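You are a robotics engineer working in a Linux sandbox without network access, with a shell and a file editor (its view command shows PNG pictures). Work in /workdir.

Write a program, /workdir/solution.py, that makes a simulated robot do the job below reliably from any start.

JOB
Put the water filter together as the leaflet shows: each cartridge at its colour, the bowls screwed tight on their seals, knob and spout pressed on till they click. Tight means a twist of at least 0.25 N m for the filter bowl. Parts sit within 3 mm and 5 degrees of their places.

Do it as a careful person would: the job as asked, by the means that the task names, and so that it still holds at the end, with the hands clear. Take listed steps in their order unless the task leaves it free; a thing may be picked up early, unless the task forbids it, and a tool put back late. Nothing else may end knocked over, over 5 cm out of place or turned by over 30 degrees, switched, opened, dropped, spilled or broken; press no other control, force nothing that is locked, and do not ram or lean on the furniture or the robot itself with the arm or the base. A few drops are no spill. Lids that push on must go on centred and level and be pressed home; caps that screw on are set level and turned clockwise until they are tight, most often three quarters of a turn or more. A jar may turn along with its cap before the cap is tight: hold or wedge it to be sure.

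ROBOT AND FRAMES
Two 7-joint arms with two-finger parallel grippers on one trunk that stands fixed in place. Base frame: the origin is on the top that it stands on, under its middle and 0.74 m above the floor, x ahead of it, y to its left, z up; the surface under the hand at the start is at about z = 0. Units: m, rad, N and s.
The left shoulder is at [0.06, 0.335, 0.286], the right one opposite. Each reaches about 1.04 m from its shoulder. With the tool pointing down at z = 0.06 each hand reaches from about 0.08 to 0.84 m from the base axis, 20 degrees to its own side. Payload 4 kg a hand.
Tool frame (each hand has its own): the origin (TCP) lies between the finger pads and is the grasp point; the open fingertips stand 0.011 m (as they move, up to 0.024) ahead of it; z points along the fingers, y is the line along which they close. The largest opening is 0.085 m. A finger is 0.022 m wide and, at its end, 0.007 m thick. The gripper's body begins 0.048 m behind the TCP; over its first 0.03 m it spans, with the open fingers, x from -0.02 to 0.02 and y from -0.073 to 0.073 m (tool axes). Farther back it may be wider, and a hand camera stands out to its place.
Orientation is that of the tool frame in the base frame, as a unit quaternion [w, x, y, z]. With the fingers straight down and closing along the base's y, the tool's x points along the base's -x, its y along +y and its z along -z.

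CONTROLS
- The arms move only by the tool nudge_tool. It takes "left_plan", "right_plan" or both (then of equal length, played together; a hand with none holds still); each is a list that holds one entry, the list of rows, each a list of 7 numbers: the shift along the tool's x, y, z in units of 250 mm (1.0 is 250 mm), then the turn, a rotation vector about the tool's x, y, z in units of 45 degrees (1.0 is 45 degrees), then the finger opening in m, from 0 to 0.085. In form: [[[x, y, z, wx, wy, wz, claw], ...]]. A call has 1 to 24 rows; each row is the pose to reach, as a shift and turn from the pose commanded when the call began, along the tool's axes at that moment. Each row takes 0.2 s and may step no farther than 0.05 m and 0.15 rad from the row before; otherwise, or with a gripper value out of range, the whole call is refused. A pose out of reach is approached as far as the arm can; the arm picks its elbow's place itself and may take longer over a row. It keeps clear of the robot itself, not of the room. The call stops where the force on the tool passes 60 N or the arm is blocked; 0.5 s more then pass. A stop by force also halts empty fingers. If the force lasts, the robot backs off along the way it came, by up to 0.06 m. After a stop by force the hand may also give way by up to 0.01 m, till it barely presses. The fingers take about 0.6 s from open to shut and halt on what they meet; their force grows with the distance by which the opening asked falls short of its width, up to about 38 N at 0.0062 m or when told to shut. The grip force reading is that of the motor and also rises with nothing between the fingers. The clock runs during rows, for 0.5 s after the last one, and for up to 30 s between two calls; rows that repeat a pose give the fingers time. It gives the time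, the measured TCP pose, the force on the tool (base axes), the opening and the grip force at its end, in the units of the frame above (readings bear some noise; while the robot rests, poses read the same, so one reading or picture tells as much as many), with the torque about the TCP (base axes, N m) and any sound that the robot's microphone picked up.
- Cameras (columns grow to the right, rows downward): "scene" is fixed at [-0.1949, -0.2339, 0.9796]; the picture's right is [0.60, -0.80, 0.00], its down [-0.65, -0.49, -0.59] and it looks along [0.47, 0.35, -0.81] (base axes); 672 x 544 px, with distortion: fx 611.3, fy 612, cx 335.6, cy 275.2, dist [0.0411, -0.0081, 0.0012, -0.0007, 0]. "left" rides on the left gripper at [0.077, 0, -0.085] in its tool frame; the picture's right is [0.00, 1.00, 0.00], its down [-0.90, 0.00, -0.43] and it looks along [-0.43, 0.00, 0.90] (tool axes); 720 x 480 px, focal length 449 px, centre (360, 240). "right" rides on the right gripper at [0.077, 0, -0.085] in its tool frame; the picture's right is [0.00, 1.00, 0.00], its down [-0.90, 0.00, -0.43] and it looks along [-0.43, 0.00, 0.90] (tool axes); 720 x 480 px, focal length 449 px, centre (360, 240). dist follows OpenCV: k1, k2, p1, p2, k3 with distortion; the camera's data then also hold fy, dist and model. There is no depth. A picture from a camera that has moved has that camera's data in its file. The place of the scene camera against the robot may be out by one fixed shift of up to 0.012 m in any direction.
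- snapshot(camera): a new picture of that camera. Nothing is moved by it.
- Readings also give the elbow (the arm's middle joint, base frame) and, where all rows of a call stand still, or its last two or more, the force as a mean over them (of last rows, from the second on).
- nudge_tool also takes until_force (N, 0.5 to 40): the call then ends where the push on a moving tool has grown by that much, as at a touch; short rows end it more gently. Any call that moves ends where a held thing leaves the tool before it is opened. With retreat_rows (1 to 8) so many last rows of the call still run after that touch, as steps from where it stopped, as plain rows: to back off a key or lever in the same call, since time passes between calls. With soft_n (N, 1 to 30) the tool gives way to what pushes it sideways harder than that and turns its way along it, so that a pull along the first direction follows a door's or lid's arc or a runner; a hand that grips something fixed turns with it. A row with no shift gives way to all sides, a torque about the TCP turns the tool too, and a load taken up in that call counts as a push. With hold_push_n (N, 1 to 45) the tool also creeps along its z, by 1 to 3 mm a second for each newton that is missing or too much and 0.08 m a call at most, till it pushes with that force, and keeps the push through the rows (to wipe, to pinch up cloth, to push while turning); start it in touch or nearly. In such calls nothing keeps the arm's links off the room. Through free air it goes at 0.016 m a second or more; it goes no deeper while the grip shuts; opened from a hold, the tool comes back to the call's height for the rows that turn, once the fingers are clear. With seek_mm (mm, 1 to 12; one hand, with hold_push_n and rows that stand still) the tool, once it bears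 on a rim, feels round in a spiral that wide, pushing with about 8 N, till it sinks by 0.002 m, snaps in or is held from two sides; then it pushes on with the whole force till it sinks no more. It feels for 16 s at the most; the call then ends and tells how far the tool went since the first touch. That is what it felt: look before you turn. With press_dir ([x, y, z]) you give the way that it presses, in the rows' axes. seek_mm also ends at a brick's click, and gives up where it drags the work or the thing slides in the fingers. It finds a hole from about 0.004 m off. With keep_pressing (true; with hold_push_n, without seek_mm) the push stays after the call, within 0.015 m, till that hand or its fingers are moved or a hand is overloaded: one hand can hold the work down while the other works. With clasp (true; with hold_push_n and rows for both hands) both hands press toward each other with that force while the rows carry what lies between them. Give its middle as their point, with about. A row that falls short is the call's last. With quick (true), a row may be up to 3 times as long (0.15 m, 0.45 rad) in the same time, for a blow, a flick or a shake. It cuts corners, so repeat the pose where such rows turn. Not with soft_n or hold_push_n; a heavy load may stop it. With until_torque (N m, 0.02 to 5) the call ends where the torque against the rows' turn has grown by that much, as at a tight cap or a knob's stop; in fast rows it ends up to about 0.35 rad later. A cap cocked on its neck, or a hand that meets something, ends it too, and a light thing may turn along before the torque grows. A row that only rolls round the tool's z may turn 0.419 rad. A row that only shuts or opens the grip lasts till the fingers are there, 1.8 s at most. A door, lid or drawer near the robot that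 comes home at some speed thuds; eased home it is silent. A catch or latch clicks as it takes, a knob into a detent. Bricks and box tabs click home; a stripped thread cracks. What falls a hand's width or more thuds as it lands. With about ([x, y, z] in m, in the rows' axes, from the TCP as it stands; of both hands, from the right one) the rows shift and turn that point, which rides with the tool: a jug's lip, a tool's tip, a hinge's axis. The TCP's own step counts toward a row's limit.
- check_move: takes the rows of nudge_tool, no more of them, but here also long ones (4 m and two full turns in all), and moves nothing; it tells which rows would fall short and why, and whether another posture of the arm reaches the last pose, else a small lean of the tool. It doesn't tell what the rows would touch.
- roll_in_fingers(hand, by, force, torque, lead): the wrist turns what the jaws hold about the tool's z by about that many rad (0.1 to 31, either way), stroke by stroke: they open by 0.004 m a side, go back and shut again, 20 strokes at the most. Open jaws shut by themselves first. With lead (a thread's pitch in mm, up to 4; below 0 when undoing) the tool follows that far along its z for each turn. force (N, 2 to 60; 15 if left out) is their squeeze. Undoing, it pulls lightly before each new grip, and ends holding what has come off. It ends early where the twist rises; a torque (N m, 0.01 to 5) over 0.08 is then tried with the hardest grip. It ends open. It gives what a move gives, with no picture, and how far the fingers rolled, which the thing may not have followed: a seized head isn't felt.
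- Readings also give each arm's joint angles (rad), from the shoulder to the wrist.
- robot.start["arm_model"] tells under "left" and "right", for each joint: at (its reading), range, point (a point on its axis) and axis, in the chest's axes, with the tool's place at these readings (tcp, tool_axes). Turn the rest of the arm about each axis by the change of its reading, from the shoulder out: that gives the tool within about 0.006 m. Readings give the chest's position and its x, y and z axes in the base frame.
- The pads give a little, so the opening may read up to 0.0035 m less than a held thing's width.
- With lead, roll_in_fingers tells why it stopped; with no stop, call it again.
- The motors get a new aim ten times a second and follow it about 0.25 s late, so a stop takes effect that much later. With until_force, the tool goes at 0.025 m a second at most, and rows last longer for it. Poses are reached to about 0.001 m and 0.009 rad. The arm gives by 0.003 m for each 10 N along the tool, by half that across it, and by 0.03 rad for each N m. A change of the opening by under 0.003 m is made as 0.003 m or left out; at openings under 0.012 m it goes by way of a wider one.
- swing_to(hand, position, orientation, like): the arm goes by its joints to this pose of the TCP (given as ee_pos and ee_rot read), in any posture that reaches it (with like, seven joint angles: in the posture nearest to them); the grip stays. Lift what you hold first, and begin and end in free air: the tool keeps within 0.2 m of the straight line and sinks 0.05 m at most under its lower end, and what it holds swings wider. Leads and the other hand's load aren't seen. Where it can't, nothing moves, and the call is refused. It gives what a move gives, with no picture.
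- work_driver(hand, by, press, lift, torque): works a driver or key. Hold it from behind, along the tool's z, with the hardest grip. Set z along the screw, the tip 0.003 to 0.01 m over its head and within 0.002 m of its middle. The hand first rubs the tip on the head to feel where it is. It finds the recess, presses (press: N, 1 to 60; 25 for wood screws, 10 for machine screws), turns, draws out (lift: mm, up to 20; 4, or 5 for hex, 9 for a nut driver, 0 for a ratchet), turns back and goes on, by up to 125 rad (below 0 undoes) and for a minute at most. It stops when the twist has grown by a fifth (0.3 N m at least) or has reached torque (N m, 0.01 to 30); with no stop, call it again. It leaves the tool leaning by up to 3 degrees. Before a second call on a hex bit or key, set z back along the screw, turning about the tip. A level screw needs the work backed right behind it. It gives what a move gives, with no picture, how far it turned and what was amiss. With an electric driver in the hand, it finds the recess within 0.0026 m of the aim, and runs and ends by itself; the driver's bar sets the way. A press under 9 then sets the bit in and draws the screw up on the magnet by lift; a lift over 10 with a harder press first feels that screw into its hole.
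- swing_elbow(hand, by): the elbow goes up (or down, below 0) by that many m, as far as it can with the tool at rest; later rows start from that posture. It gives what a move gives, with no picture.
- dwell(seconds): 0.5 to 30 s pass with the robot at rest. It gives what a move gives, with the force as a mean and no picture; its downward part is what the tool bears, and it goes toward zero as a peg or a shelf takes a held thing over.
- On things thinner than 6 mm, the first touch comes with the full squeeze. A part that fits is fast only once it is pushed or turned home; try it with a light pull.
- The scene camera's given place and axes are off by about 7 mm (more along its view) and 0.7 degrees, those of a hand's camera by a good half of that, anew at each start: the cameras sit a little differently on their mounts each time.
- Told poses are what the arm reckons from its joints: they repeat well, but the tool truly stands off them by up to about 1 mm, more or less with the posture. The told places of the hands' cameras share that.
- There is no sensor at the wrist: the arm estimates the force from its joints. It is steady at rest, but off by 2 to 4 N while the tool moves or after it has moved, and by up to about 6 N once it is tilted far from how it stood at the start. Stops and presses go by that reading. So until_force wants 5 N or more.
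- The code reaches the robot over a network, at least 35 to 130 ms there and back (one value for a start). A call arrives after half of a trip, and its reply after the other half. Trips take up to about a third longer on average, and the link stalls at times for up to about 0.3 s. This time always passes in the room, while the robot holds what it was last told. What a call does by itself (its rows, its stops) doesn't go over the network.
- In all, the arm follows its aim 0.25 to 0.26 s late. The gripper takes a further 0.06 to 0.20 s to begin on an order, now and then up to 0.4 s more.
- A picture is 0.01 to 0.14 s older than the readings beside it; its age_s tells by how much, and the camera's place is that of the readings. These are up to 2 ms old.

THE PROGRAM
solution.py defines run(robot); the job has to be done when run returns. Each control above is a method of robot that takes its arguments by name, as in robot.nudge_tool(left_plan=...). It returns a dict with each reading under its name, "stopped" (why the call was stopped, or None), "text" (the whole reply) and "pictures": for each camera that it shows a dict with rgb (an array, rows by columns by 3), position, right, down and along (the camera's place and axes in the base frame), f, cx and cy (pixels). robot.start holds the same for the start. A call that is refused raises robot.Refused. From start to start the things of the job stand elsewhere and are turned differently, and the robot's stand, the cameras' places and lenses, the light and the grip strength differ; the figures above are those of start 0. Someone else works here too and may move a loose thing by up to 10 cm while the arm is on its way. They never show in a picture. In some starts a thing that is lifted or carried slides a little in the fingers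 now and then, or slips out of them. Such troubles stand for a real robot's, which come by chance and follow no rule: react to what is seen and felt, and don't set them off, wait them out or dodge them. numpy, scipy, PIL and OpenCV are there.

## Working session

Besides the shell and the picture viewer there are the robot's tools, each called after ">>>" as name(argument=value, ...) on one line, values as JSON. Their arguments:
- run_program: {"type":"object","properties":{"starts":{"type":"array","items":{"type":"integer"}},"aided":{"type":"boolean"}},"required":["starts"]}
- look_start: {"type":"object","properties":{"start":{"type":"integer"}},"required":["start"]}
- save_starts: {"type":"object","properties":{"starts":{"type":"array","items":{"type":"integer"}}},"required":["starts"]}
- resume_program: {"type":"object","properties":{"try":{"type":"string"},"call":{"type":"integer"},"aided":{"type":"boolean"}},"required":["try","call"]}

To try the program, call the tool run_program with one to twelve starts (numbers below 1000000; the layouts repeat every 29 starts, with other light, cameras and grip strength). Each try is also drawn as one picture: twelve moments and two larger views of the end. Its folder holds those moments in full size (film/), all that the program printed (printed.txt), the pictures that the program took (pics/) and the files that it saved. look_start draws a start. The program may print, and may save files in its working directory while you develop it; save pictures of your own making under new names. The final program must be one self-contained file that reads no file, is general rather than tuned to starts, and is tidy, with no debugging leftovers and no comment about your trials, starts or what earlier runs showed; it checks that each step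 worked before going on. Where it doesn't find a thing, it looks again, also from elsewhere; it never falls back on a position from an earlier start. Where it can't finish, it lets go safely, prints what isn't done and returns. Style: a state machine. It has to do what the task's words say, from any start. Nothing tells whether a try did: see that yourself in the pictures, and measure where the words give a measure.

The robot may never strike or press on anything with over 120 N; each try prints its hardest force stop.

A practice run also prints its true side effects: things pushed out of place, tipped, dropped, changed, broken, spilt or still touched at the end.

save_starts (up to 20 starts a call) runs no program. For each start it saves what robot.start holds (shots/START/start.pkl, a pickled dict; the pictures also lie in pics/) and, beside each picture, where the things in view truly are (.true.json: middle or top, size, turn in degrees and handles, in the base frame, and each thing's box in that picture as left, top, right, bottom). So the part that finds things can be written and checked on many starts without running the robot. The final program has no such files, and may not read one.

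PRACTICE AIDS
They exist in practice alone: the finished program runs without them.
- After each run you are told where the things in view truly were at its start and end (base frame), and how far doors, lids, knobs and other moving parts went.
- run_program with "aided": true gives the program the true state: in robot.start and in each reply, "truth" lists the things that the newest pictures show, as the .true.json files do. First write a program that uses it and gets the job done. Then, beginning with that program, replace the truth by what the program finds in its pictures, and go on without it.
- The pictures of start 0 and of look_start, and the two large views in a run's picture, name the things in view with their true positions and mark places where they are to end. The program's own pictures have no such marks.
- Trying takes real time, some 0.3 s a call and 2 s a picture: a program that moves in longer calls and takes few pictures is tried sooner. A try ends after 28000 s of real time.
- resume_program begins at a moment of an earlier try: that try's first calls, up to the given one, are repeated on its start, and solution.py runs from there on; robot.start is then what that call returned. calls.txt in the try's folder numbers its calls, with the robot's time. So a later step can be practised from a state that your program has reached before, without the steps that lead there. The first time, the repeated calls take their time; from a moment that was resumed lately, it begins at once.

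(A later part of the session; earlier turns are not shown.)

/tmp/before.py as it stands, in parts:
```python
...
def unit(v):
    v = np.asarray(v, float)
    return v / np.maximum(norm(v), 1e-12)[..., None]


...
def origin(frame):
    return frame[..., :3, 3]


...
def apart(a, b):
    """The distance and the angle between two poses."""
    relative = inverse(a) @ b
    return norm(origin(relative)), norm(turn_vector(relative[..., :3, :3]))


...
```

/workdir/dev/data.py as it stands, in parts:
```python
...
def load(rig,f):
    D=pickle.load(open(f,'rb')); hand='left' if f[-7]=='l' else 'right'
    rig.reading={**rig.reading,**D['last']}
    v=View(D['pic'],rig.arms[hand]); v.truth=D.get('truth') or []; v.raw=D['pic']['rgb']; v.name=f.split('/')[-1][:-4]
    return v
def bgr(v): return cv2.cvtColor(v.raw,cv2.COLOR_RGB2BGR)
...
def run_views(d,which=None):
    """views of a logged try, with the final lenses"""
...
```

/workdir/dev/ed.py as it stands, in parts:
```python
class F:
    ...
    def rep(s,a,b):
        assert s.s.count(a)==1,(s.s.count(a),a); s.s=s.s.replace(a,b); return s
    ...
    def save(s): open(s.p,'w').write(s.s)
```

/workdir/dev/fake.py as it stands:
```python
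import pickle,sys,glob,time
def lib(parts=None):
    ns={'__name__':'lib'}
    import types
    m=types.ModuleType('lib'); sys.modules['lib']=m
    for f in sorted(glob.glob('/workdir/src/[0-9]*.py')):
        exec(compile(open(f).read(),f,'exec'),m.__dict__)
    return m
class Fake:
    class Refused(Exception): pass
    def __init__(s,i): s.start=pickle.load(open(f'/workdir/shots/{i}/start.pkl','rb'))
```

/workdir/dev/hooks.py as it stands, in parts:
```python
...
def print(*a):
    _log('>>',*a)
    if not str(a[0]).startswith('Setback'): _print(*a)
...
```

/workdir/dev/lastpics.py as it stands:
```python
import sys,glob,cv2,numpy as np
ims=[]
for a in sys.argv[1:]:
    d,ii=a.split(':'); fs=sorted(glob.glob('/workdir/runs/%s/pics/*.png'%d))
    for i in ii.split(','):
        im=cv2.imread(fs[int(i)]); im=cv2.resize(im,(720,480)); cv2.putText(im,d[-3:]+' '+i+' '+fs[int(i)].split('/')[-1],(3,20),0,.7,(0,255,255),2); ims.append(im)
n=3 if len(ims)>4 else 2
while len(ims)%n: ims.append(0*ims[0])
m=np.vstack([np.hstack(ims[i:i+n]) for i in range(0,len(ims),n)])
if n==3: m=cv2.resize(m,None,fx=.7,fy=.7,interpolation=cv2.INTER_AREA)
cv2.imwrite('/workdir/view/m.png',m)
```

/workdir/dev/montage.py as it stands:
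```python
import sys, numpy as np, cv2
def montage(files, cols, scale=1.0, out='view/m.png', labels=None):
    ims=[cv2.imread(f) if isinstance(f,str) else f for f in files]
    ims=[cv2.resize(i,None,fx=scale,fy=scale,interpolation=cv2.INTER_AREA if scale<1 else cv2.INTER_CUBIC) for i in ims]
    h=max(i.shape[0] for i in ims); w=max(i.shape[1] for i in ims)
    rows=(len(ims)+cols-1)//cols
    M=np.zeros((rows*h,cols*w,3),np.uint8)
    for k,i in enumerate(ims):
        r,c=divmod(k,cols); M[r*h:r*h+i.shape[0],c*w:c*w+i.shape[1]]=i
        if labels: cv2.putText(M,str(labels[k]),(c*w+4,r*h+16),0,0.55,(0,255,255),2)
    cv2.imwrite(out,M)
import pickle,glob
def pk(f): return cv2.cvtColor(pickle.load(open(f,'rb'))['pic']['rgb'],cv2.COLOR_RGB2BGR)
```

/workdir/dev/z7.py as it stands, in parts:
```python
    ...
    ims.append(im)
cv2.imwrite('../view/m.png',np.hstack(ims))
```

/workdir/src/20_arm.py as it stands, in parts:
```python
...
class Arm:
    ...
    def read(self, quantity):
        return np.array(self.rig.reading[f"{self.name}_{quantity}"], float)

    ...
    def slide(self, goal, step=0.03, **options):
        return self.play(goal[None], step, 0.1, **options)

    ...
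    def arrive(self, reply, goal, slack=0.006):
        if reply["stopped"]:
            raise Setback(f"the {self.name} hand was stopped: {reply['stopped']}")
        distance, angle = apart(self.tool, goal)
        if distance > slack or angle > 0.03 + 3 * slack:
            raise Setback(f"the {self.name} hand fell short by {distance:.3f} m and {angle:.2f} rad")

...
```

```bash
cd /workdir/dev; python - <<'E'
from ed import F
F('20').rep('''        The force reading wavers in motion, so a stop counts as a touch only if the push is still there at rest.
        """
        free, back = self.read("contact_force"), unit(origin(self.tool) - origin(goal))
        for _ in range(3):
            reply = self.slide(goal, 0.004, until_force=force)
            if not reply["stopped"]:
                self.arrive(reply, goal)
            if not reply["stopped"] or (self.read("contact_force") - free) @ back > force / 2:
                break
        return float(apart(self.tool, goal)[0])
''','''        The force reading wavers in motion, so a stop counts as a touch only if the hand then gets no farther.
        """
        short = np.inf
        for _ in range(3):
            reply = self.slide(goal, 0.004, until_force=force)
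            if not reply["stopped"]:
                self.arrive(reply, goal)
            before, short = short, float(apart(self.tool, goal)[0])
            if not reply["stopped"] or short > before - 0.0015:
                break
        return short
''').save()
E
python lastpics.py 079_start556:42,43,44,45,46,47; cat rp.py; cat ../src/30_views.py; cat ../src/32_outlines.py
```

```text
# views of an unlogged try, from its saved pictures
from data import *
import json
def raw_views(d,rig):
    out=[]
    for f in sorted(glob.glob('/workdir/runs/%s/pics/*.png'%d)):
        n=os.path.basename(f)[:-4]
        if n.startswith('000'): continue
        out.append(f)
    return out
def view(rig,f):
    n=os.path.basename(f)[:-4]; hand=n.split('_')[1]; J=json.load(open(f[:-4]+'.json')); rgb=cv2.cvtColor(cv2.imread(f),cv2.COLOR_BGR2RGB)
    v=View({**J,'rgb':rgb},rig.arms[hand]); v.tool=v.told@inverse(CAMERA_MOUNT); v.robot=v.robot[:len(MAST)+1]; v.raw=rgb; v.name=n; return v
# ---------------------------------------------------------------- pictures

def sample(image, pixels):
    """The picture's values at any stack of pixels; zero outside."""
    flat = np.clip(pixels.reshape(-1, 2), -9.0, 9999.0).astype(np.float32)
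    grid = np.resize(flat, (len(flat) // 512 + 1, 512, 2))
    values = cv2.remap(image, grid, None, cv2.INTER_LINEAR)
    return values.reshape((-1,) + image.shape[2:])[:len(flat)].reshape(pixels.shape[:-1] + image.shape[2:])


def finger_hulls(opening):
    """Corner points, in the tool's frame, of the fingers and the links that carry them."""
    tip, half = fingertip(opening), opening / 2
    pad = [(0.0115, half + out, tip - back) for out in (-0.001, 0.0085) for back in (-0.001, 0.04)]
    heel = [(0.0135, half + out, tip - back)
            for out, back in ((0.0, 0.036), (0.009, 0.012), (0.024, 0.04), (0.0, 0.05))]
    link = [(0.02, half + 0.026, tip - 0.036), (0.02, half - 0.004, tip - 0.036), (0.02, 0.005, -0.062),
            (0.02, 0.075, -0.055)]
    return [np.array([(a * x, b * y, z) for x, y, z in hull for a in (-1, 1)])
            for hull in (pad, heel, link) for b in (-1, 1)]


def colour_layers(rgb):
    """Brightness against the table's wood, and for each colour how far each pixel has it (0 to 1)."""
    red, green, blue = np.moveaxis(np.log(rgb), 2, 0)
    tints = np.dstack([red - blue, red + blue - 2 * green, (red + green + blue) / 3])
    wooden = (tints[::4, ::4, 0] > 0.38) & (np.abs(tints[::4, ::4, 1]) < 0.2)
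    wood = np.median(tints[::4, ::4][wooden], axis=0) if wooden.sum() > 200 else np.float32([0.57, 0.0, 4.6])
    neutral = float(np.clip(wood[0] - 0.4, 0.1, 0.3))
    cold = (wood[0] - tints[..., 0]) / (wood[0] - neutral)
    purple, light = tints[..., 1] - wood[1], tints[..., 2] - wood[2]
    pigment = (1 - cold) * np.exp(light)
    layers = {"red": ramp(purple, 0.15, 0.45) * ramp(-cold, 0.0, 0.3),
              "green": ramp(-purple, 0.2, 0.6) * ramp(green - red, -0.05, 0.1)}
    layers["blue"] = ramp(blue - red + neutral, 0.22, 0.45) * (1 - layers["green"])
    plain = 1 - np.max(list(layers.values()), axis=0)
    layers["grey"] = plain * ramp(cold, 0.2, 0.55) * ramp(pigment, 0.6, 0.35)
    layers["bright"] = ramp(light, -1.2, 1.2)
    glint = cv2.morphologyEx(blue, cv2.MORPH_TOPHAT, cv2.getStructuringElement(cv2.MORPH_ELLIPSE, (15, 15)))
    layers["streak"] = ramp(glint, 0.15, 0.5) * ramp(layers["grey"], 0.0, 0.4)
    return light, layers


class View:
    """One picture of a hand's camera."""

    def __init__(self, picture, arm):
        axes = Rotation.from_matrix(np.array([picture[key] for key in ("right", "down", "along")]).T).as_matrix()
        self.told, self.arm, self.tool, self.opening = pose(picture["position"], axes), arm, arm.tool, arm.width
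        self.focal, self.centre = picture["f"], np.array([picture["cx"], picture["cy"]]) - 0.5
        self.robot = MAST + [arm.chain.pedestal()] + arm.other.chain.solids(arm.other.joints)
        self.rgb = cv2.GaussianBlur(picture["rgb"].astype(np.float32), (0, 0), 0.7)
        self.light, self.layers = colour_layers(cv2.GaussianBlur(self.rgb, (0, 0), 0.7) + 6)

    @property
    def camera(self):
        return self.told @ self.arm.lens

    def move(self, change):
        """Takes the view over into another measure of the room."""
        self.told, self.tool = change @ self.told, change @ self.tool

    def pixels(self, seen):
        """The pixels of points given in the camera's frame."""
        return seen[..., :2] / np.maximum(seen[..., 2:], 0.005) * self.focal + self.centre

    def project(self, points):
        return self.pixels(carry(inverse(self.camera), points))

    def at_height(self, pixels, height):
        """The points at that height that the pixels show."""
        rays = np.column_stack([(pixels - self.centre) / self.focal, np.ones(len(pixels))]) @ self.camera[:3, :3].T
        return origin(self.camera) + rays * (height - self.camera[2, 3]) / np.minimum(rays[:, 2:], -0.05)

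    def clear(self, solids=()):
        """One where neither the robot nor any of the solids is in the picture, else zero."""
        mask = np.ones(self.light.shape, np.float32)
        hulls = [carry(self.tool, hull) for hull in finger_hulls(self.opening)]
        for hull in hulls + [solid.corners() for solid in self.robot + list(solids)]:
            seen = carry(inverse(self.camera), hull)
            front, behind = seen[seen[:, 2] > 0.01], seen[seen[:, 2] <= 0.01]
            shares = (front[:, None, 2:] - 0.01) / (front[:, None, 2:] - behind[:, 2:])
            seen = np.vstack([front, (front[:, None] + shares * (behind - front[:, None])).reshape(-1, 3)])
            if len(seen):
                cv2.fillConvexPoly(mask, cv2.convexHull(np.clip(self.pixels(seen), -3e4, 3e4).astype(np.int32)), 0.0)
        return cv2.erode(mask, np.ones((7, 7), np.uint8), borderValue=0.0)

    def shows(self, points, margin):
        """Which of the points are in the picture with that much around them."""
        room = cv2.distanceTransform(self.clear().astype(np.uint8), cv2.DIST_L2, 3)
        return sample(room, self.project(points)) * norm(points - origin(self.camera)) > margin * self.focal

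# ---------------------------------------------------------------- outlines
# An outline, seen from eyes (k, 1, 3) given in its own frame, returns its points, their outward directions and the
# stretch of outline that each stands for, which is nil where the point is hidden.

BATCH = 1000


class Turned:
    """A body turned about z. Its profile lists (radius, height) with the material on the left.

    The corners listed as creases show where both their faces do, or from all sides if the body is clear.
    """

    def __init__(self, profile, count=40, creases=(), only=None, place=(0.0, 0.0, 0.0), clear=False):
        self.profile, self.place, self.clear = np.array(profile, float), np.array(place, float), clear
        steps = np.diff(self.profile, axis=0)
        self.normals = unit(steps[:, ::-1] * [1, -1])
        self.radial = axis(spin((np.arange(count) + 0.5) * 2 * np.pi / count), 0)
        convex = np.sum(self.normals[:-1] * steps[1:], axis=1) < 0
        self.rims = [(i + 1, convex[i], i + 1 in creases) for i in range(len(convex)) if only is None or i + 1 in only]
        counts = np.round(norm(steps) / self.profile[:, 0].max() * count / 8).astype(int)
        self.walls = [(i, n) for i, n in enumerate(counts) if n and abs(self.normals[i, 0]) > 0.5 and only is None]

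    def __call__(self, eyes):
        eyes, pieces = eyes - self.place, []
        for i, convex, crease in self.rims:
            points = self.profile[i, 0] * self.radial + self.profile[i, 1] * UP
            faces = [across * self.radial + upward * UP for across, upward in self.normals[i - 1:i + 1]]
            first, second = (np.sum(face * (eyes - points), axis=-1) > 0 for face in faces)
            shown = (first ^ second) & convex | (first & second | self.clear) & crease
            stretch = np.cross(UP, self.radial) * 2 * np.pi * self.profile[i, 0] / len(points)
            pieces.append((points, sum(faces), stretch * shown[..., None]))
        for i, count in self.walls:
            step, (across, upward) = (self.profile[i + 1] - self.profile[i]) / count, self.normals[i]
            radii, heights = (self.profile[i] + np.outer(np.arange(count) + 0.5, step)).T[..., None]
            offset = self.profile[i] @ self.normals[i] - upward * eyes[..., 2]
            cosine = offset / (across * norm(eyes[..., :2]) + 1e-12)
            for side in (-1, 1):
                angle = heading(eyes) + side * np.arccos(np.clip(cosine, -1, 1))
                radial = np.stack([np.cos(angle), np.sin(angle), 0 * angle], axis=-1)
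                stretch = (step[0] * radial + step[1] * UP) * (np.abs(cosine) < 1)[..., None]
                pieces.append((radii * radial + heights * UP, radial * across, stretch))
        points, outward, stretch = joined(pieces)
        return points + self.place, outward, stretch


class Tube:
    """A bent tube along a line of points."""

    def __init__(self, line, radius):
        self.middles, self.steps, self.radius = (line[1:] + line[:-1]) / 2, np.diff(line, axis=0), radius

    def __call__(self, eyes):
        across = unit(np.cross(self.steps, self.middles - eyes))
        return joined([(self.middles + side * self.radius * across, side * across, self.steps) for side in (-1, 1)])


class Border:
    """The straight edges of a flat face, given by its corners."""

    def __init__(self, corners, spacing=0.012, sides=None):
        corners, pieces = np.array(corners, float), []
        for i in range(len(corners)) if sides is None else sides:
            edge = corners[(i + 1) % len(corners)] - corners[i]
            count = math.ceil(norm(edge) / spacing)
            points = corners[i] + np.outer((np.arange(count) + 0.5) / count, edge)
            pieces.append((points[None], corners[i] + edge / 2 - corners.mean(axis=0), edge / count))
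        self.piece = joined(pieces)

    def __call__(self, eyes):
        return joined([(self.piece[0] + 0 * eyes, *self.piece[1:])])


def joined(pieces):
    return tuple(np.concatenate(arrays, axis=1) for arrays in zip(*(np.broadcast_arrays(*piece) for piece in pieces)))


def cylinder(radius, length, count=40, **options):
    return Turned([(0.0, 0.0), (radius, 0.0), (radius, length), (0.0, length)], count, **options)


def rectangle(low, high, height, **options):
    return Border([(low[0], low[1], height), (high[0], low[1], height), (high[0], high[1], height),
                   (low[0], high[1], height)], **options)


def trace(view, outlines, frames):
    """Outlines at frames (k, 4, 4) in a view: their points, and those points' pixels, normals and lengths."""
    relative = inverse(view.camera) @ frames
    points, outward, stretch = joined([outline(origin(inverse(relative))[:, None]) for outline in outlines])
    seen, rotation = carry(relative, points), np.swapaxes(relative[:, :3, :3], 1, 2)
    plane = np.cross(stretch @ rotation, seen)
    plane *= np.sign(np.sum(plane * (outward @ rotation), axis=-1))[..., None]
    lengths = norm(plane[..., :2]) * view.focal / np.maximum(seen[..., 2], 0.005) ** 2 * (seen[..., 2] > 0.02)
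    return points, view.pixels(seen), unit(plane[..., :2]), lengths


def contrast(view, clear, layer, outlines, frames, gap):
    """How much of each outline has the colour inside and not outside, and how much of it is in sight, as shares."""
    if len(frames) > BATCH:
        return np.hstack([contrast(view, clear, layer, outlines, frames[i:i + BATCH], gap)
                          for i in range(0, len(frames), BATCH)])
    _, pixels, normals, lengths = trace(view, outlines, frames)
    step = normals * np.maximum(gap * view.focal / norm(origin(frames) - origin(view.camera)), 1.5)[:, None, None]
    shown = lengths * sample(clear, pixels + step) / np.maximum(lengths.sum(axis=1, keepdims=True), 1e-9)
    match = sample(view.layers[layer], pixels - step) * (1 - sample(view.layers[layer], pixels + step))
    return (shown * match).sum(axis=1), shown.sum(axis=1)


class Sighting:
    """The edges of a view within reach of an outline: those of a colour's layer, or without one, any."""

    def __init__(self, view, clear, layer, outlines, frame, reach):
        points, pixels, normals, lengths = (item[0] for item in trace(view, outlines, frame[None]))
        shown = (lengths > 0.05) & (sample(clear, pixels) > 0.99)
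        self.view, self.points, self.pixels, self.normals = view, points[shown], pixels[shown], normals[shown]
        self.weights = np.minimum(lengths[shown], 6.0) / 6.0
        self.span = max(reach * view.focal / np.median(norm(carry(frame, points) - origin(view.camera))), 2.0)
        count = round(2 * min(self.span, 60.0))
        offsets = np.arange(-count - 2, count + 3) / 2
        beside = np.multiply.outer([-1.0, 0.0, 1.0], self.normals[:, ::-1] * [1, -1])
        places = (self.pixels + beside)[:, :, None] + offsets[:, None] * self.normals[:, None]
        lines = sample(view.layers[layer] if layer else view.rgb, places).mean(axis=0)
        drop = lines[:, :-2] - lines[:, 2:]
        strength = drop / 0.06 if layer else norm(drop) / (1.5 + 0.035 * lines[:, 1:-1].mean(axis=2))
        before, here, after = strength[:, :-2], strength[:, 1:-1], strength[:, 2:]
        self.peaks = np.where((here >= before) & (here > after), here, 0.0).astype(np.float32)
        between_samples = 0.25 * (before - after) / np.minimum(before - 2 * here + after, -1e-6)
        self.offsets = offsets[2:-2] + np.clip(between_samples, -0.25, 0.25)

    def shifts(self, frame):
        """How far each point of the outline moves outward, in pixels, when it is put at that frame."""
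        return np.sum((self.view.project(carry(frame, self.points)) - self.pixels) * self.normals, axis=1)

    def strongest(self):
        """For each point, the offset of the likeliest edge, and whether there is one."""
        merit = self.peaks * (self.peaks > 1) / (1 + (self.offsets / self.span) ** 2)
        best = (np.arange(len(merit)), merit.argmax(axis=1))
        return self.offsets[best], merit[best] > 0

    def votes(self, shifts, blur):
        """How much of the outline lies on edges for each row of shifts, give or take that many pixels."""
        spread = gaussian_filter1d(ramp(self.peaks, 0.6, 2.0), 2 * blur, axis=1, mode="constant") * 5 * blur
        table = np.pad(np.tanh(1.3 * spread), ((0, 0), (1, 1))) * self.weights[:, None].astype(np.float32)
        columns = np.clip(2 * shifts + table.shape[1] / 2, 0, table.shape[1] - 1).astype(np.int32)
        return table.ravel()[columns + np.arange(len(table), dtype=np.int32) * table.shape[1]].sum(axis=1)


def moved(frame, change):
    """The frame shifted and turned by six numbers along its own axes."""
    return frame @ pose(change[:3], turn(change[3:]))


def hunt(sightings, slopes, state):
    """The step from a state that lays most of the outlines on edges: a swarm of tries that draws ever closer."""
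    weight = sum(sighting.weights.sum() for sighting in sightings)
    stiffness = sum(slope.T * sighting.weights @ slope / sighting.span ** 2
                    for sighting, slope in zip(sightings, slopes))
    chance, steps = np.random.default_rng(0), np.zeros((1, len(state)))
    for width in (0.45, 0.2, 0.12, 0.07, 0.04):
        precision = stiffness / weight * len(state) / (2 * width) ** 2 + np.eye(len(state)) / (2 * width)
        spread = np.linalg.cholesky(np.linalg.inv(precision))
        tries = np.resize(steps, (2000, len(state))) + chance.normal(size=(2000, len(state))) @ spread.T
        steps = np.vstack([steps, tries]).astype(np.float32)
        merit = sum(sighting.votes(steps @ slope.T.astype(np.float32), max(0.4 * width * sighting.span, 0.8))
                    for sighting, slope in zip(sightings, slopes))
        steps = steps[np.argsort(0.01 * weight * np.sum((state + steps) ** 2, axis=1) - merit)[:60]]
    return steps[0]


def fit(views, stages, frame, play, solids=(), calibrate=False):
    """Lays outlines on the edges of views. Play says how far the frame may be off along and about its own axes.

    Each stage is outlines, a layer (or None) and a reach in m. Returns the frame and the share of the outline in
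    sight that lies on an edge. With calibrate, the way the camera sits on its mount is fitted as well.
    """
    arm, clears = views[0].arm, [view.clear(solids) for view in views]
    play = np.append(play, [0.006] * 3 + [0.01] * 3 if calibrate else [0.0] * 6)
    basis, lens, state, share = np.diag(play)[:, play > 0], arm.lens, np.zeros(np.count_nonzero(play)), 0.0

    def placed(values):
        change = basis @ values
        arm.lens = moved(lens, change[6:])
        return moved(frame, change[:6])

    def shifts(values):
        current = placed(values)
        return np.concatenate([sighting.shifts(current) for sighting in sightings])

    def slopes():
        nearby = np.column_stack([shifts(state + 1e-3 * step) for step in np.eye(len(state))])
        return (nearby - shifts(state)[:, None]) / 1e-3

    for outlines, layer, reach in stages:
        sightings = [Sighting(view, clear, layer, outlines, placed(state), reach) for view, clear in zip(views, clears)]
        sizes = [len(sighting.points) for sighting in sightings]
        offsets, hits = (np.concatenate(items) for items in zip(*(sighting.strongest() for sighting in sightings)))
        if hits.sum() < 8:
            return placed(0 * state), 0.0
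        if layer is None and reach > 0.002:
            state = state + hunt(sightings, np.split(slopes(), np.cumsum(sizes)[:-1]), state)
            continue
        weights = np.concatenate([sighting.weights for sighting in sightings])
        scale = np.repeat([sighting.span for sighting in sightings], sizes) / 4
        for _ in range(5):
            miss, slope = shifts(state) - offsets, slopes()
            trust = weights * hits / (scale ** 2 + miss ** 2)
            curvature = slope.T * trust @ slope + np.eye(len(state))
            state = state - np.linalg.solve(curvature, slope.T @ (trust * miss) + state)
        share = np.sum(weights * hits * (np.abs(shifts(state) - offsets) < 2.5 * scale)) / weights.sum()
    return placed(state), share
```

View /workdir/view/m.png

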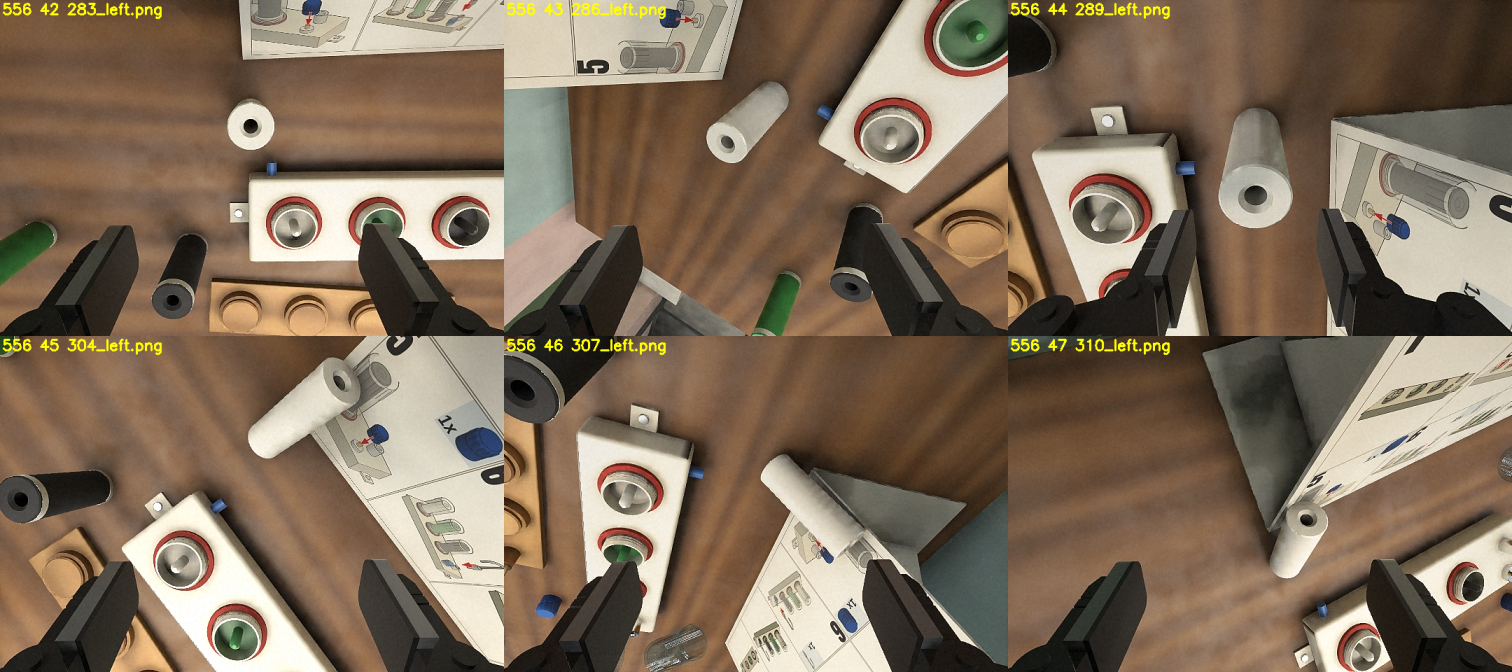

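```bash
cd /workdir/dev; ls; cat data.py; ls o_*; cat o_drop*.py | head -80; ls ../runs/079_start556; python - <<'E'
import glob,pickle,collections
for f in sorted(glob.glob('/workdir/runs/*/meta.pkl')):
    try: M=pickle.load(open(f,'rb'))
    except Exception as e: continue
    seen=collections.OrderedDict()
    for i,m in enumerate(M):
        if m.get('state') not in('search','examine'): continue
        for t in m.get('truth') or []:
            if ('cartridge' in t['name'] or 'bowl' in t['name']) and 12<t.get('tilt',0)%180<168 and abs(t['tilt']-90)>6:
                seen.setdefault((t['name'],tuple(round(x,2) for x in t['centre']),round(t['tilt']/3)*3),[]).append(i)
    for k,v in seen.items(): print(f.split('/')[-2],k,len(v),v[:4])
E
```

```text
base.py
boards.pkl
build.sh
c1.py
c10.py
c11.py
c2.py
c3.py
c4.py
c5.py
c6.py
c7.py
c8.py
c9.py
col.py
d1.py
data.py
e1.py
e2.py
e3.py
e4.py
e5.py
e6.py
e_a.py
ed.py
f1.py
f2.py
f3.py
f4.py
f5.py
f6.py
f7.py
fake.py
final_057.py
final_066.py
final_072.py
g1.py
g2.py
g3.py
g4.py
g5.py
geo0.py
heads.pkl
hooks.py
k0.pkl
kin.py
lastpics.py
ld.py
m1.py
mc.py
mc2.py
mc3.py
mc4.py
mem.py
montage.py
o_cap.py
o_d1.py
o_d2.py
o_d3.py
o_dr.py
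o_drop.py
o_ks.py
o_miss.py
o_mix.py
o_noseal.py
o_s.py
o_sd.py
o_seals.py
p1.py
q1.py
q10.py
q11.py
q12.py
q13.py
q2.py
q3.py
q5.py
q6.py
q7.py
q8.py
q9.py
r1.py
r2.py
r3.py
r4.py
r5.py
rp.py
s1.py
s2.py
s3.py
s4.py
s5.py
sb.sh
shape.py
sim.py
t1.py
t2.py
t3.py
t4.py
t5.py
t6.py
v1.py
v2.py
v3.py
v4.py
w1.py
w10.py
w2.py
w3.py
w4.py
w5.py
w6.py
w7.py
w8.py
w9.py
x1.py
x2.py
x_common.py
x_knob_ok.py
x_mast.py
x_rel.py
x_run.py
x_seal_ok.py
x_swing.py
xb.sh
z1.py
z10.py
z11.py
z12.py
z13.py
z14.py
z15.py
z16.py
z2.py
z3.py
z4.py
z5.py
z6.py
z7.py
z8.py
z9.py
import sys,glob,pickle,os,time; sys.path.insert(0,'/workdir/dev')
from fake import lib,Fake
from montage import montage
m=lib(); globals().update({k:v for k,v in m.__dict__.items() if not k.startswith('__')})
def rig_of(start):
    class R: 
        class Refused(Exception): pass
    r=R(); r.start=start; return Rig(r)
def rig_for(d):
    n=int(d.rstrip('/').split('start')[-1]); f=d+'/start.pkl'
    return rig_of(pickle.load(open(f if os.path.exists(f) else '/workdir/shots/%d/start.pkl'%(n%29),'rb')))
def load(rig,f):
    D=pickle.load(open(f,'rb')); hand='left' if f[-7]=='l' else 'right'
    rig.reading={**rig.reading,**D['last']}
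    v=View(D['pic'],rig.arms[hand]); v.truth=D.get('truth') or []; v.raw=D['pic']['rgb']; v.name=f.split('/')[-1][:-4]
    return v
def bgr(v): return cv2.cvtColor(v.raw,cv2.COLOR_RGB2BGR)
def layers(v,solids=()):
    L=v.layers; im=np.zeros(v.raw.shape,np.float32)
    for k,c in (('red',(0,0,255)),('green',(0,255,0)),('blue',(255,0,0)),('grey',(130,130,130))): im+=L[k][...,None]*np.array(c,np.float32)
    c=v.clear(solids); im[c==0]=im[c==0]*.5+np.array([70,0,70]); return np.clip(im,0,255).astype(np.uint8)
def dots(im,uv,col=(255,0,255),sc=1):
    for u in np.reshape(uv,(-1,2)):
        if np.all(np.abs(u)<5000): cv2.circle(im,(int(round((u[0]+.5)*sc-.5)),int(round((u[1]+.5)*sc-.5))),0 if sc==1 else 1,col,-1)
    return im
def run_views(d,which=None):
    """views of a logged try, with the final lenses"""
    d=glob.glob('/workdir/runs/'+d+'*')[0]; r=rig_for(d); M=pickle.load(open(d+'/meta.pkl','rb'))
    files=sorted([f for f in glob.glob(d+'/pics/*.png') if not os.path.basename(f).startswith('000_')],key=lambda f:int(os.path.basename(f).split('_')[0]))
    assert len(files)>=len(M),(len(files),len(M))
    for x in M: r.arms[x['hand']].lens=x['lens']
    for i,(x,f) in enumerate(zip(M,files)):
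        if which is None or (which(x) if callable(which) else i in which):
            r.reading={**r.reading,**x['last']}; rgb=cv2.cvtColor(cv2.imread(f),cv2.COLOR_BGR2RGB)
            v=View({**x['pic'],'rgb':rgb},r.arms[x['hand']]); v.raw=rgb; v.truth=x['truth']; v.meta=x; v.name='%s#%d'%(d.split('/')[-1],i); v.index=i
            yield v
o_cap.py
o_d1.py
o_d2.py
o_d3.py
o_dr.py
o_drop.py
o_ks.py
o_miss.py
o_mix.py
o_noseal.py
o_s.py
o_sd.py
o_seals.py
# forced slips: (kind name, when); when: 'lift', a share of the carry, or 'over'
import os as _os
_DROPS=[('spout','lift'),('spout',0.5),('spout','over'),('knob',0.5),('knob','over'),('bowl',0.5),('bowl','over'),('white','over'),('black',0.7),('seal',0.6),('seal','over'),('green',0.4)]
_S['drop']=None
_run2=run
def run(robot):
    p=robot.start['pictures']['scene']['rgb']
    _S['drop']=list(_DROPSEL(robot))
    _run2(robot)
def _slip(job):
    arm=job.move.arm; _S['drop'].pop(0); arm.load=NO_LOAD; arm.grip(HANDLING[job.step.kind].opening+0.01); _log('   FORCED SLIP at',_mm(origin(arm.tool),0)); raise Slip('forced')
def _due(job): return _S['drop'] and _S['drop'][0][0] in job.step.kind.name
_bring=Job.bring
def bring(self):
    if _due(self):
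        w=_S['drop'][0][1]; arm=self.move.arm
        if w=='lift': _slip(self)
        if w!='over':
            def play(path,*a,**k):
                del arm.play; Arm.play(arm,path[:max(int(len(path)*w),1)],*a,**k); _slip(self)
            def swing(posture):
                del arm.swing; Arm.swing(arm,arm.joints+w*(posture-arm.joints)); _slip(self)
            self.park(arm.other); arm.play=play; arm.swing=swing
            try: return _bring(self)
            finally: arm.__dict__.pop('play',None); arm.__dict__.pop('swing',None)
    return _bring(self)
Job.bring=bring
_lower=Job.lower
def lower(self):
    if _due(self): _slip(self)
    return _lower(self)
Job.lower=lower
calls.txt
film
film.png
log.txt
meta.pkl
pics
printed.txt
solution.py
start.pkl
039_start210 ('black cartridge', (0.29, 0.15, 0.02), 84) 26 [37, 38, 39, 40]
061_start463 ('filter bowl', (0.31, 0.01, 0.05), 75) 8 [67, 68, 69, 70]
064_start475 ('filter bowl', (0.46, 0.02, 0.06), 138) 60 [87, 88, 89, 90]
064_start486 ('filter bowl', (0.5, 0.1, 0.05), 60) 61 [67, 68, 69, 70]
```

```bash
cd /workdir/dev; cat o_d3.py o_mix.py o_dr.py; python - <<'E'
from data import *
ims=[]
for d,w in (('064_start475',(87,88)),('064_start486',(67,68)),('061_start463',(67,68))):
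    for v in run_views(d,w):
        im=bgr(v); cv2.putText(im,v.name,(3,20),0,.7,(0,255,255),2); ims.append(im)
m=np.vstack([np.hstack(ims[i:i+3]) for i in (0,3)]); cv2.imwrite('../view/m.png',cv2.resize(m,None,fx=.7,fy=.7,interpolation=cv2.INTER_AREA))
E
cat ../src/10_geometry.py | sed -n 95,175p
```

```text
import os as _os,re as _re,random as _rd
_n=int((_re.findall(r'start(\d+)',_os.getcwd()) or [0])[0])
_r=_rd.Random(_n)
_DROPSEL=lambda r:[(k,_r.choice(['lift','lift',0.15,0.3,0.5] if _n<475 else ['lift',0.2,0.4,0.6,0.75])) for k in ('cartridge','cartridge','bowl','knob','spout')]
MOST_TRIES=9
def choose(self):
    return self.finish if self.rig.reading['clock']>3400 else _choose(self)
Job.choose=choose
def look(self,*a,**k):
    if _S['state']=='search' and _S.get('looks',0)>70: raise Setback('dev cap')
    r=_look(self,*a,**k)
    if _S['state']=='search': _S['looks']=_S.get('looks',0)+1
    return r
Job.look=look
import os as _os,re as _re
_n=int((_re.findall(r'start(\d+)',_os.getcwd()) or [0])[0])
ONLY=[lambda q:q.kind is not SEAL,lambda q:q.kind in(KNOB,SPOUT),lambda q:q.kind is SPOUT,lambda q:q.kind is BOWL][_n%4]
MOST_TRIES=3
_search=Job.search
def search(self):
    _S['searches']=_S.get('searches',0)+1
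    return self.finish if _S['searches']>4 else _search(self)
Job.search=search
Scene.cells=(lambda f:lambda self:f(self))(Scene.cells)
# forced drags before the first plan of a cartridge, a bowl and the knob; only those steps are run
import os as _os,re as _re
_n=int((_re.findall(r'start(\d+)',_os.getcwd()) or [0])[0])
_seen={}
_plan=Job.plan
_ways=Scene.ways_out
def ways_out(self,part):
    w=_ways(self,part)
    if _S.get('forced'):
        r=np.random.default_rng(_n); w=w[norm(w)<(0.05 if _n%2 else 0.17)]; w=w[r.permutation(len(w))]
    return w
Scene.ways_out=ways_out
def plan(self):
    k=self.step.kind
    if _seen.get(k.name,0)<2: _seen[k.name]=_seen.get(k.name,0)+1; _S['forced']=True; return self.drag
    self.step.done=True
    return self.choose
Job.plan=plan
ONLY=lambda q:q.name in('white cartridge at the white neck','bowl at the white neck','knob')
_dragging=dragging
def dragging(kind,frame,shift):
    _S['shift']=shift; _S['from']=carry(frame,kind.middle); _S['ax']=axis(frame); return _dragging(kind,frame,shift)
_drag=Job.drag
def drag(self):
    r=_drag(self); _log('   DRAG',self.step.kind.name,'from',_mm(_S['from'],0),'axis',_S['ax'].round(2),'by',_mm(_S['shift'],0)); return r
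Job.drag=drag
_ex=Job.examine
def examine(self):
    r=_ex(self)
    if 'from' in _S and self.step.part.frame is not None: _log('   NOW',self.step.kind.name,_mm(self.step.part.middle-_S['from'],0),'tilt %.0f'%np.degrees(slant(self.step.part.frame)))
    return r
Job.examine=examine
    return pose(origin(frame) + shift, frame[..., :3, :3])


def raised(frame, height):
    return shifted(frame, np.multiply.outer(height, UP))


def carry(frame, points):
    """Points given in a frame, in the frame's parent."""
    points = np.asarray(points, float)
    if points.ndim == 1:
        return frame[..., :3, :3] @ points + origin(frame)
    return points @ np.swapaxes(frame[..., :3, :3], -1, -2) + origin(frame)[..., None, :]


def inverse(frame):
    return np.linalg.inv(frame)


def between(a, b, share):
    """Poses on the straight way from a to b."""
    share = np.asarray(share, float)[..., None]
    twist = turn_vector(np.swapaxes(a[..., :3, :3], -1, -2) @ b[..., :3, :3])
    return pose(origin(a) + share * (origin(b) - origin(a)), a[..., :3, :3] @ turn(share * twist))


def apart(a, b):
    """The distance and the angle between two poses."""
    relative = inverse(a) @ b
    return norm(origin(relative)), norm(turn_vector(relative[..., :3, :3]))


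class Rod:
    """A solid cylinder."""

    def __init__(self, a, b, radius):
        a, b = np.asarray(a, float), np.asarray(b, float)
        self.middle, self.axis, self.half, self.radius = (a + b) / 2, unit(b - a), norm(b - a) / 2, radius
        self.bound = math.hypot(self.half, radius)

    def distance(self, points):
        offset = points - self.middle
        height = offset @ self.axis
        side = np.sqrt(np.maximum(np.einsum("...i,...i", offset, offset) - height ** 2, 0.0)) - self.radius
        end = np.abs(height) - self.half
        return np.hypot(np.maximum(side, 0.0), np.maximum(end, 0.0)) + np.minimum(np.maximum(side, end), 0.0)

    def corners(self):
        ring = self.radius * axis(spin(np.arange(16) * np.pi / 8), 0)
        return carry(along(self.middle, self.axis), np.vstack([ring - self.half * UP, ring + self.half * UP]))


class Block:
    """A solid box between two corners given in a frame."""

    def __init__(self, frame, low, high):
        low, high = np.asarray(low, float), np.asarray(high, float)
        self.middle, self.axes, self.half = carry(frame, (low + high) / 2), frame[:3, :3], (high - low) / 2
        self.bound = norm(self.half)

    def distance(self, points):
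        over = np.abs((points - self.middle) @ self.axes) - self.half
        return norm(np.maximum(over, 0.0)) + np.minimum(over.max(axis=-1), 0.0)

    def corners(self):
        return self.middle + (np.array(list(itertools.product((-1, 1), repeat=3))) * self.half) @ self.axes.T


def clearance(centres, radii, solids, care=0.06):
    """The least gap between sets of balls (..., n, 3) and the solids, counted up to care."""
    flat = centres.reshape(-1, 3)
    sizes = np.broadcast_to(radii, centres.shape[:-1]).ravel()
    gap = np.full(len(flat), care)
    square = np.einsum("ij,ij->i", flat, flat)
    for solid in solids:
        reach = solid.bound + care + sizes
        near = np.flatnonzero(square - 2 * flat @ solid.middle + solid.middle @ solid.middle < reach * reach)
        gap[near] = np.minimum(gap[near], solid.distance(flat[near]) - sizes[near])
    return gap.reshape(centres.shape[:-1]).min(axis=-1, initial=care)
```

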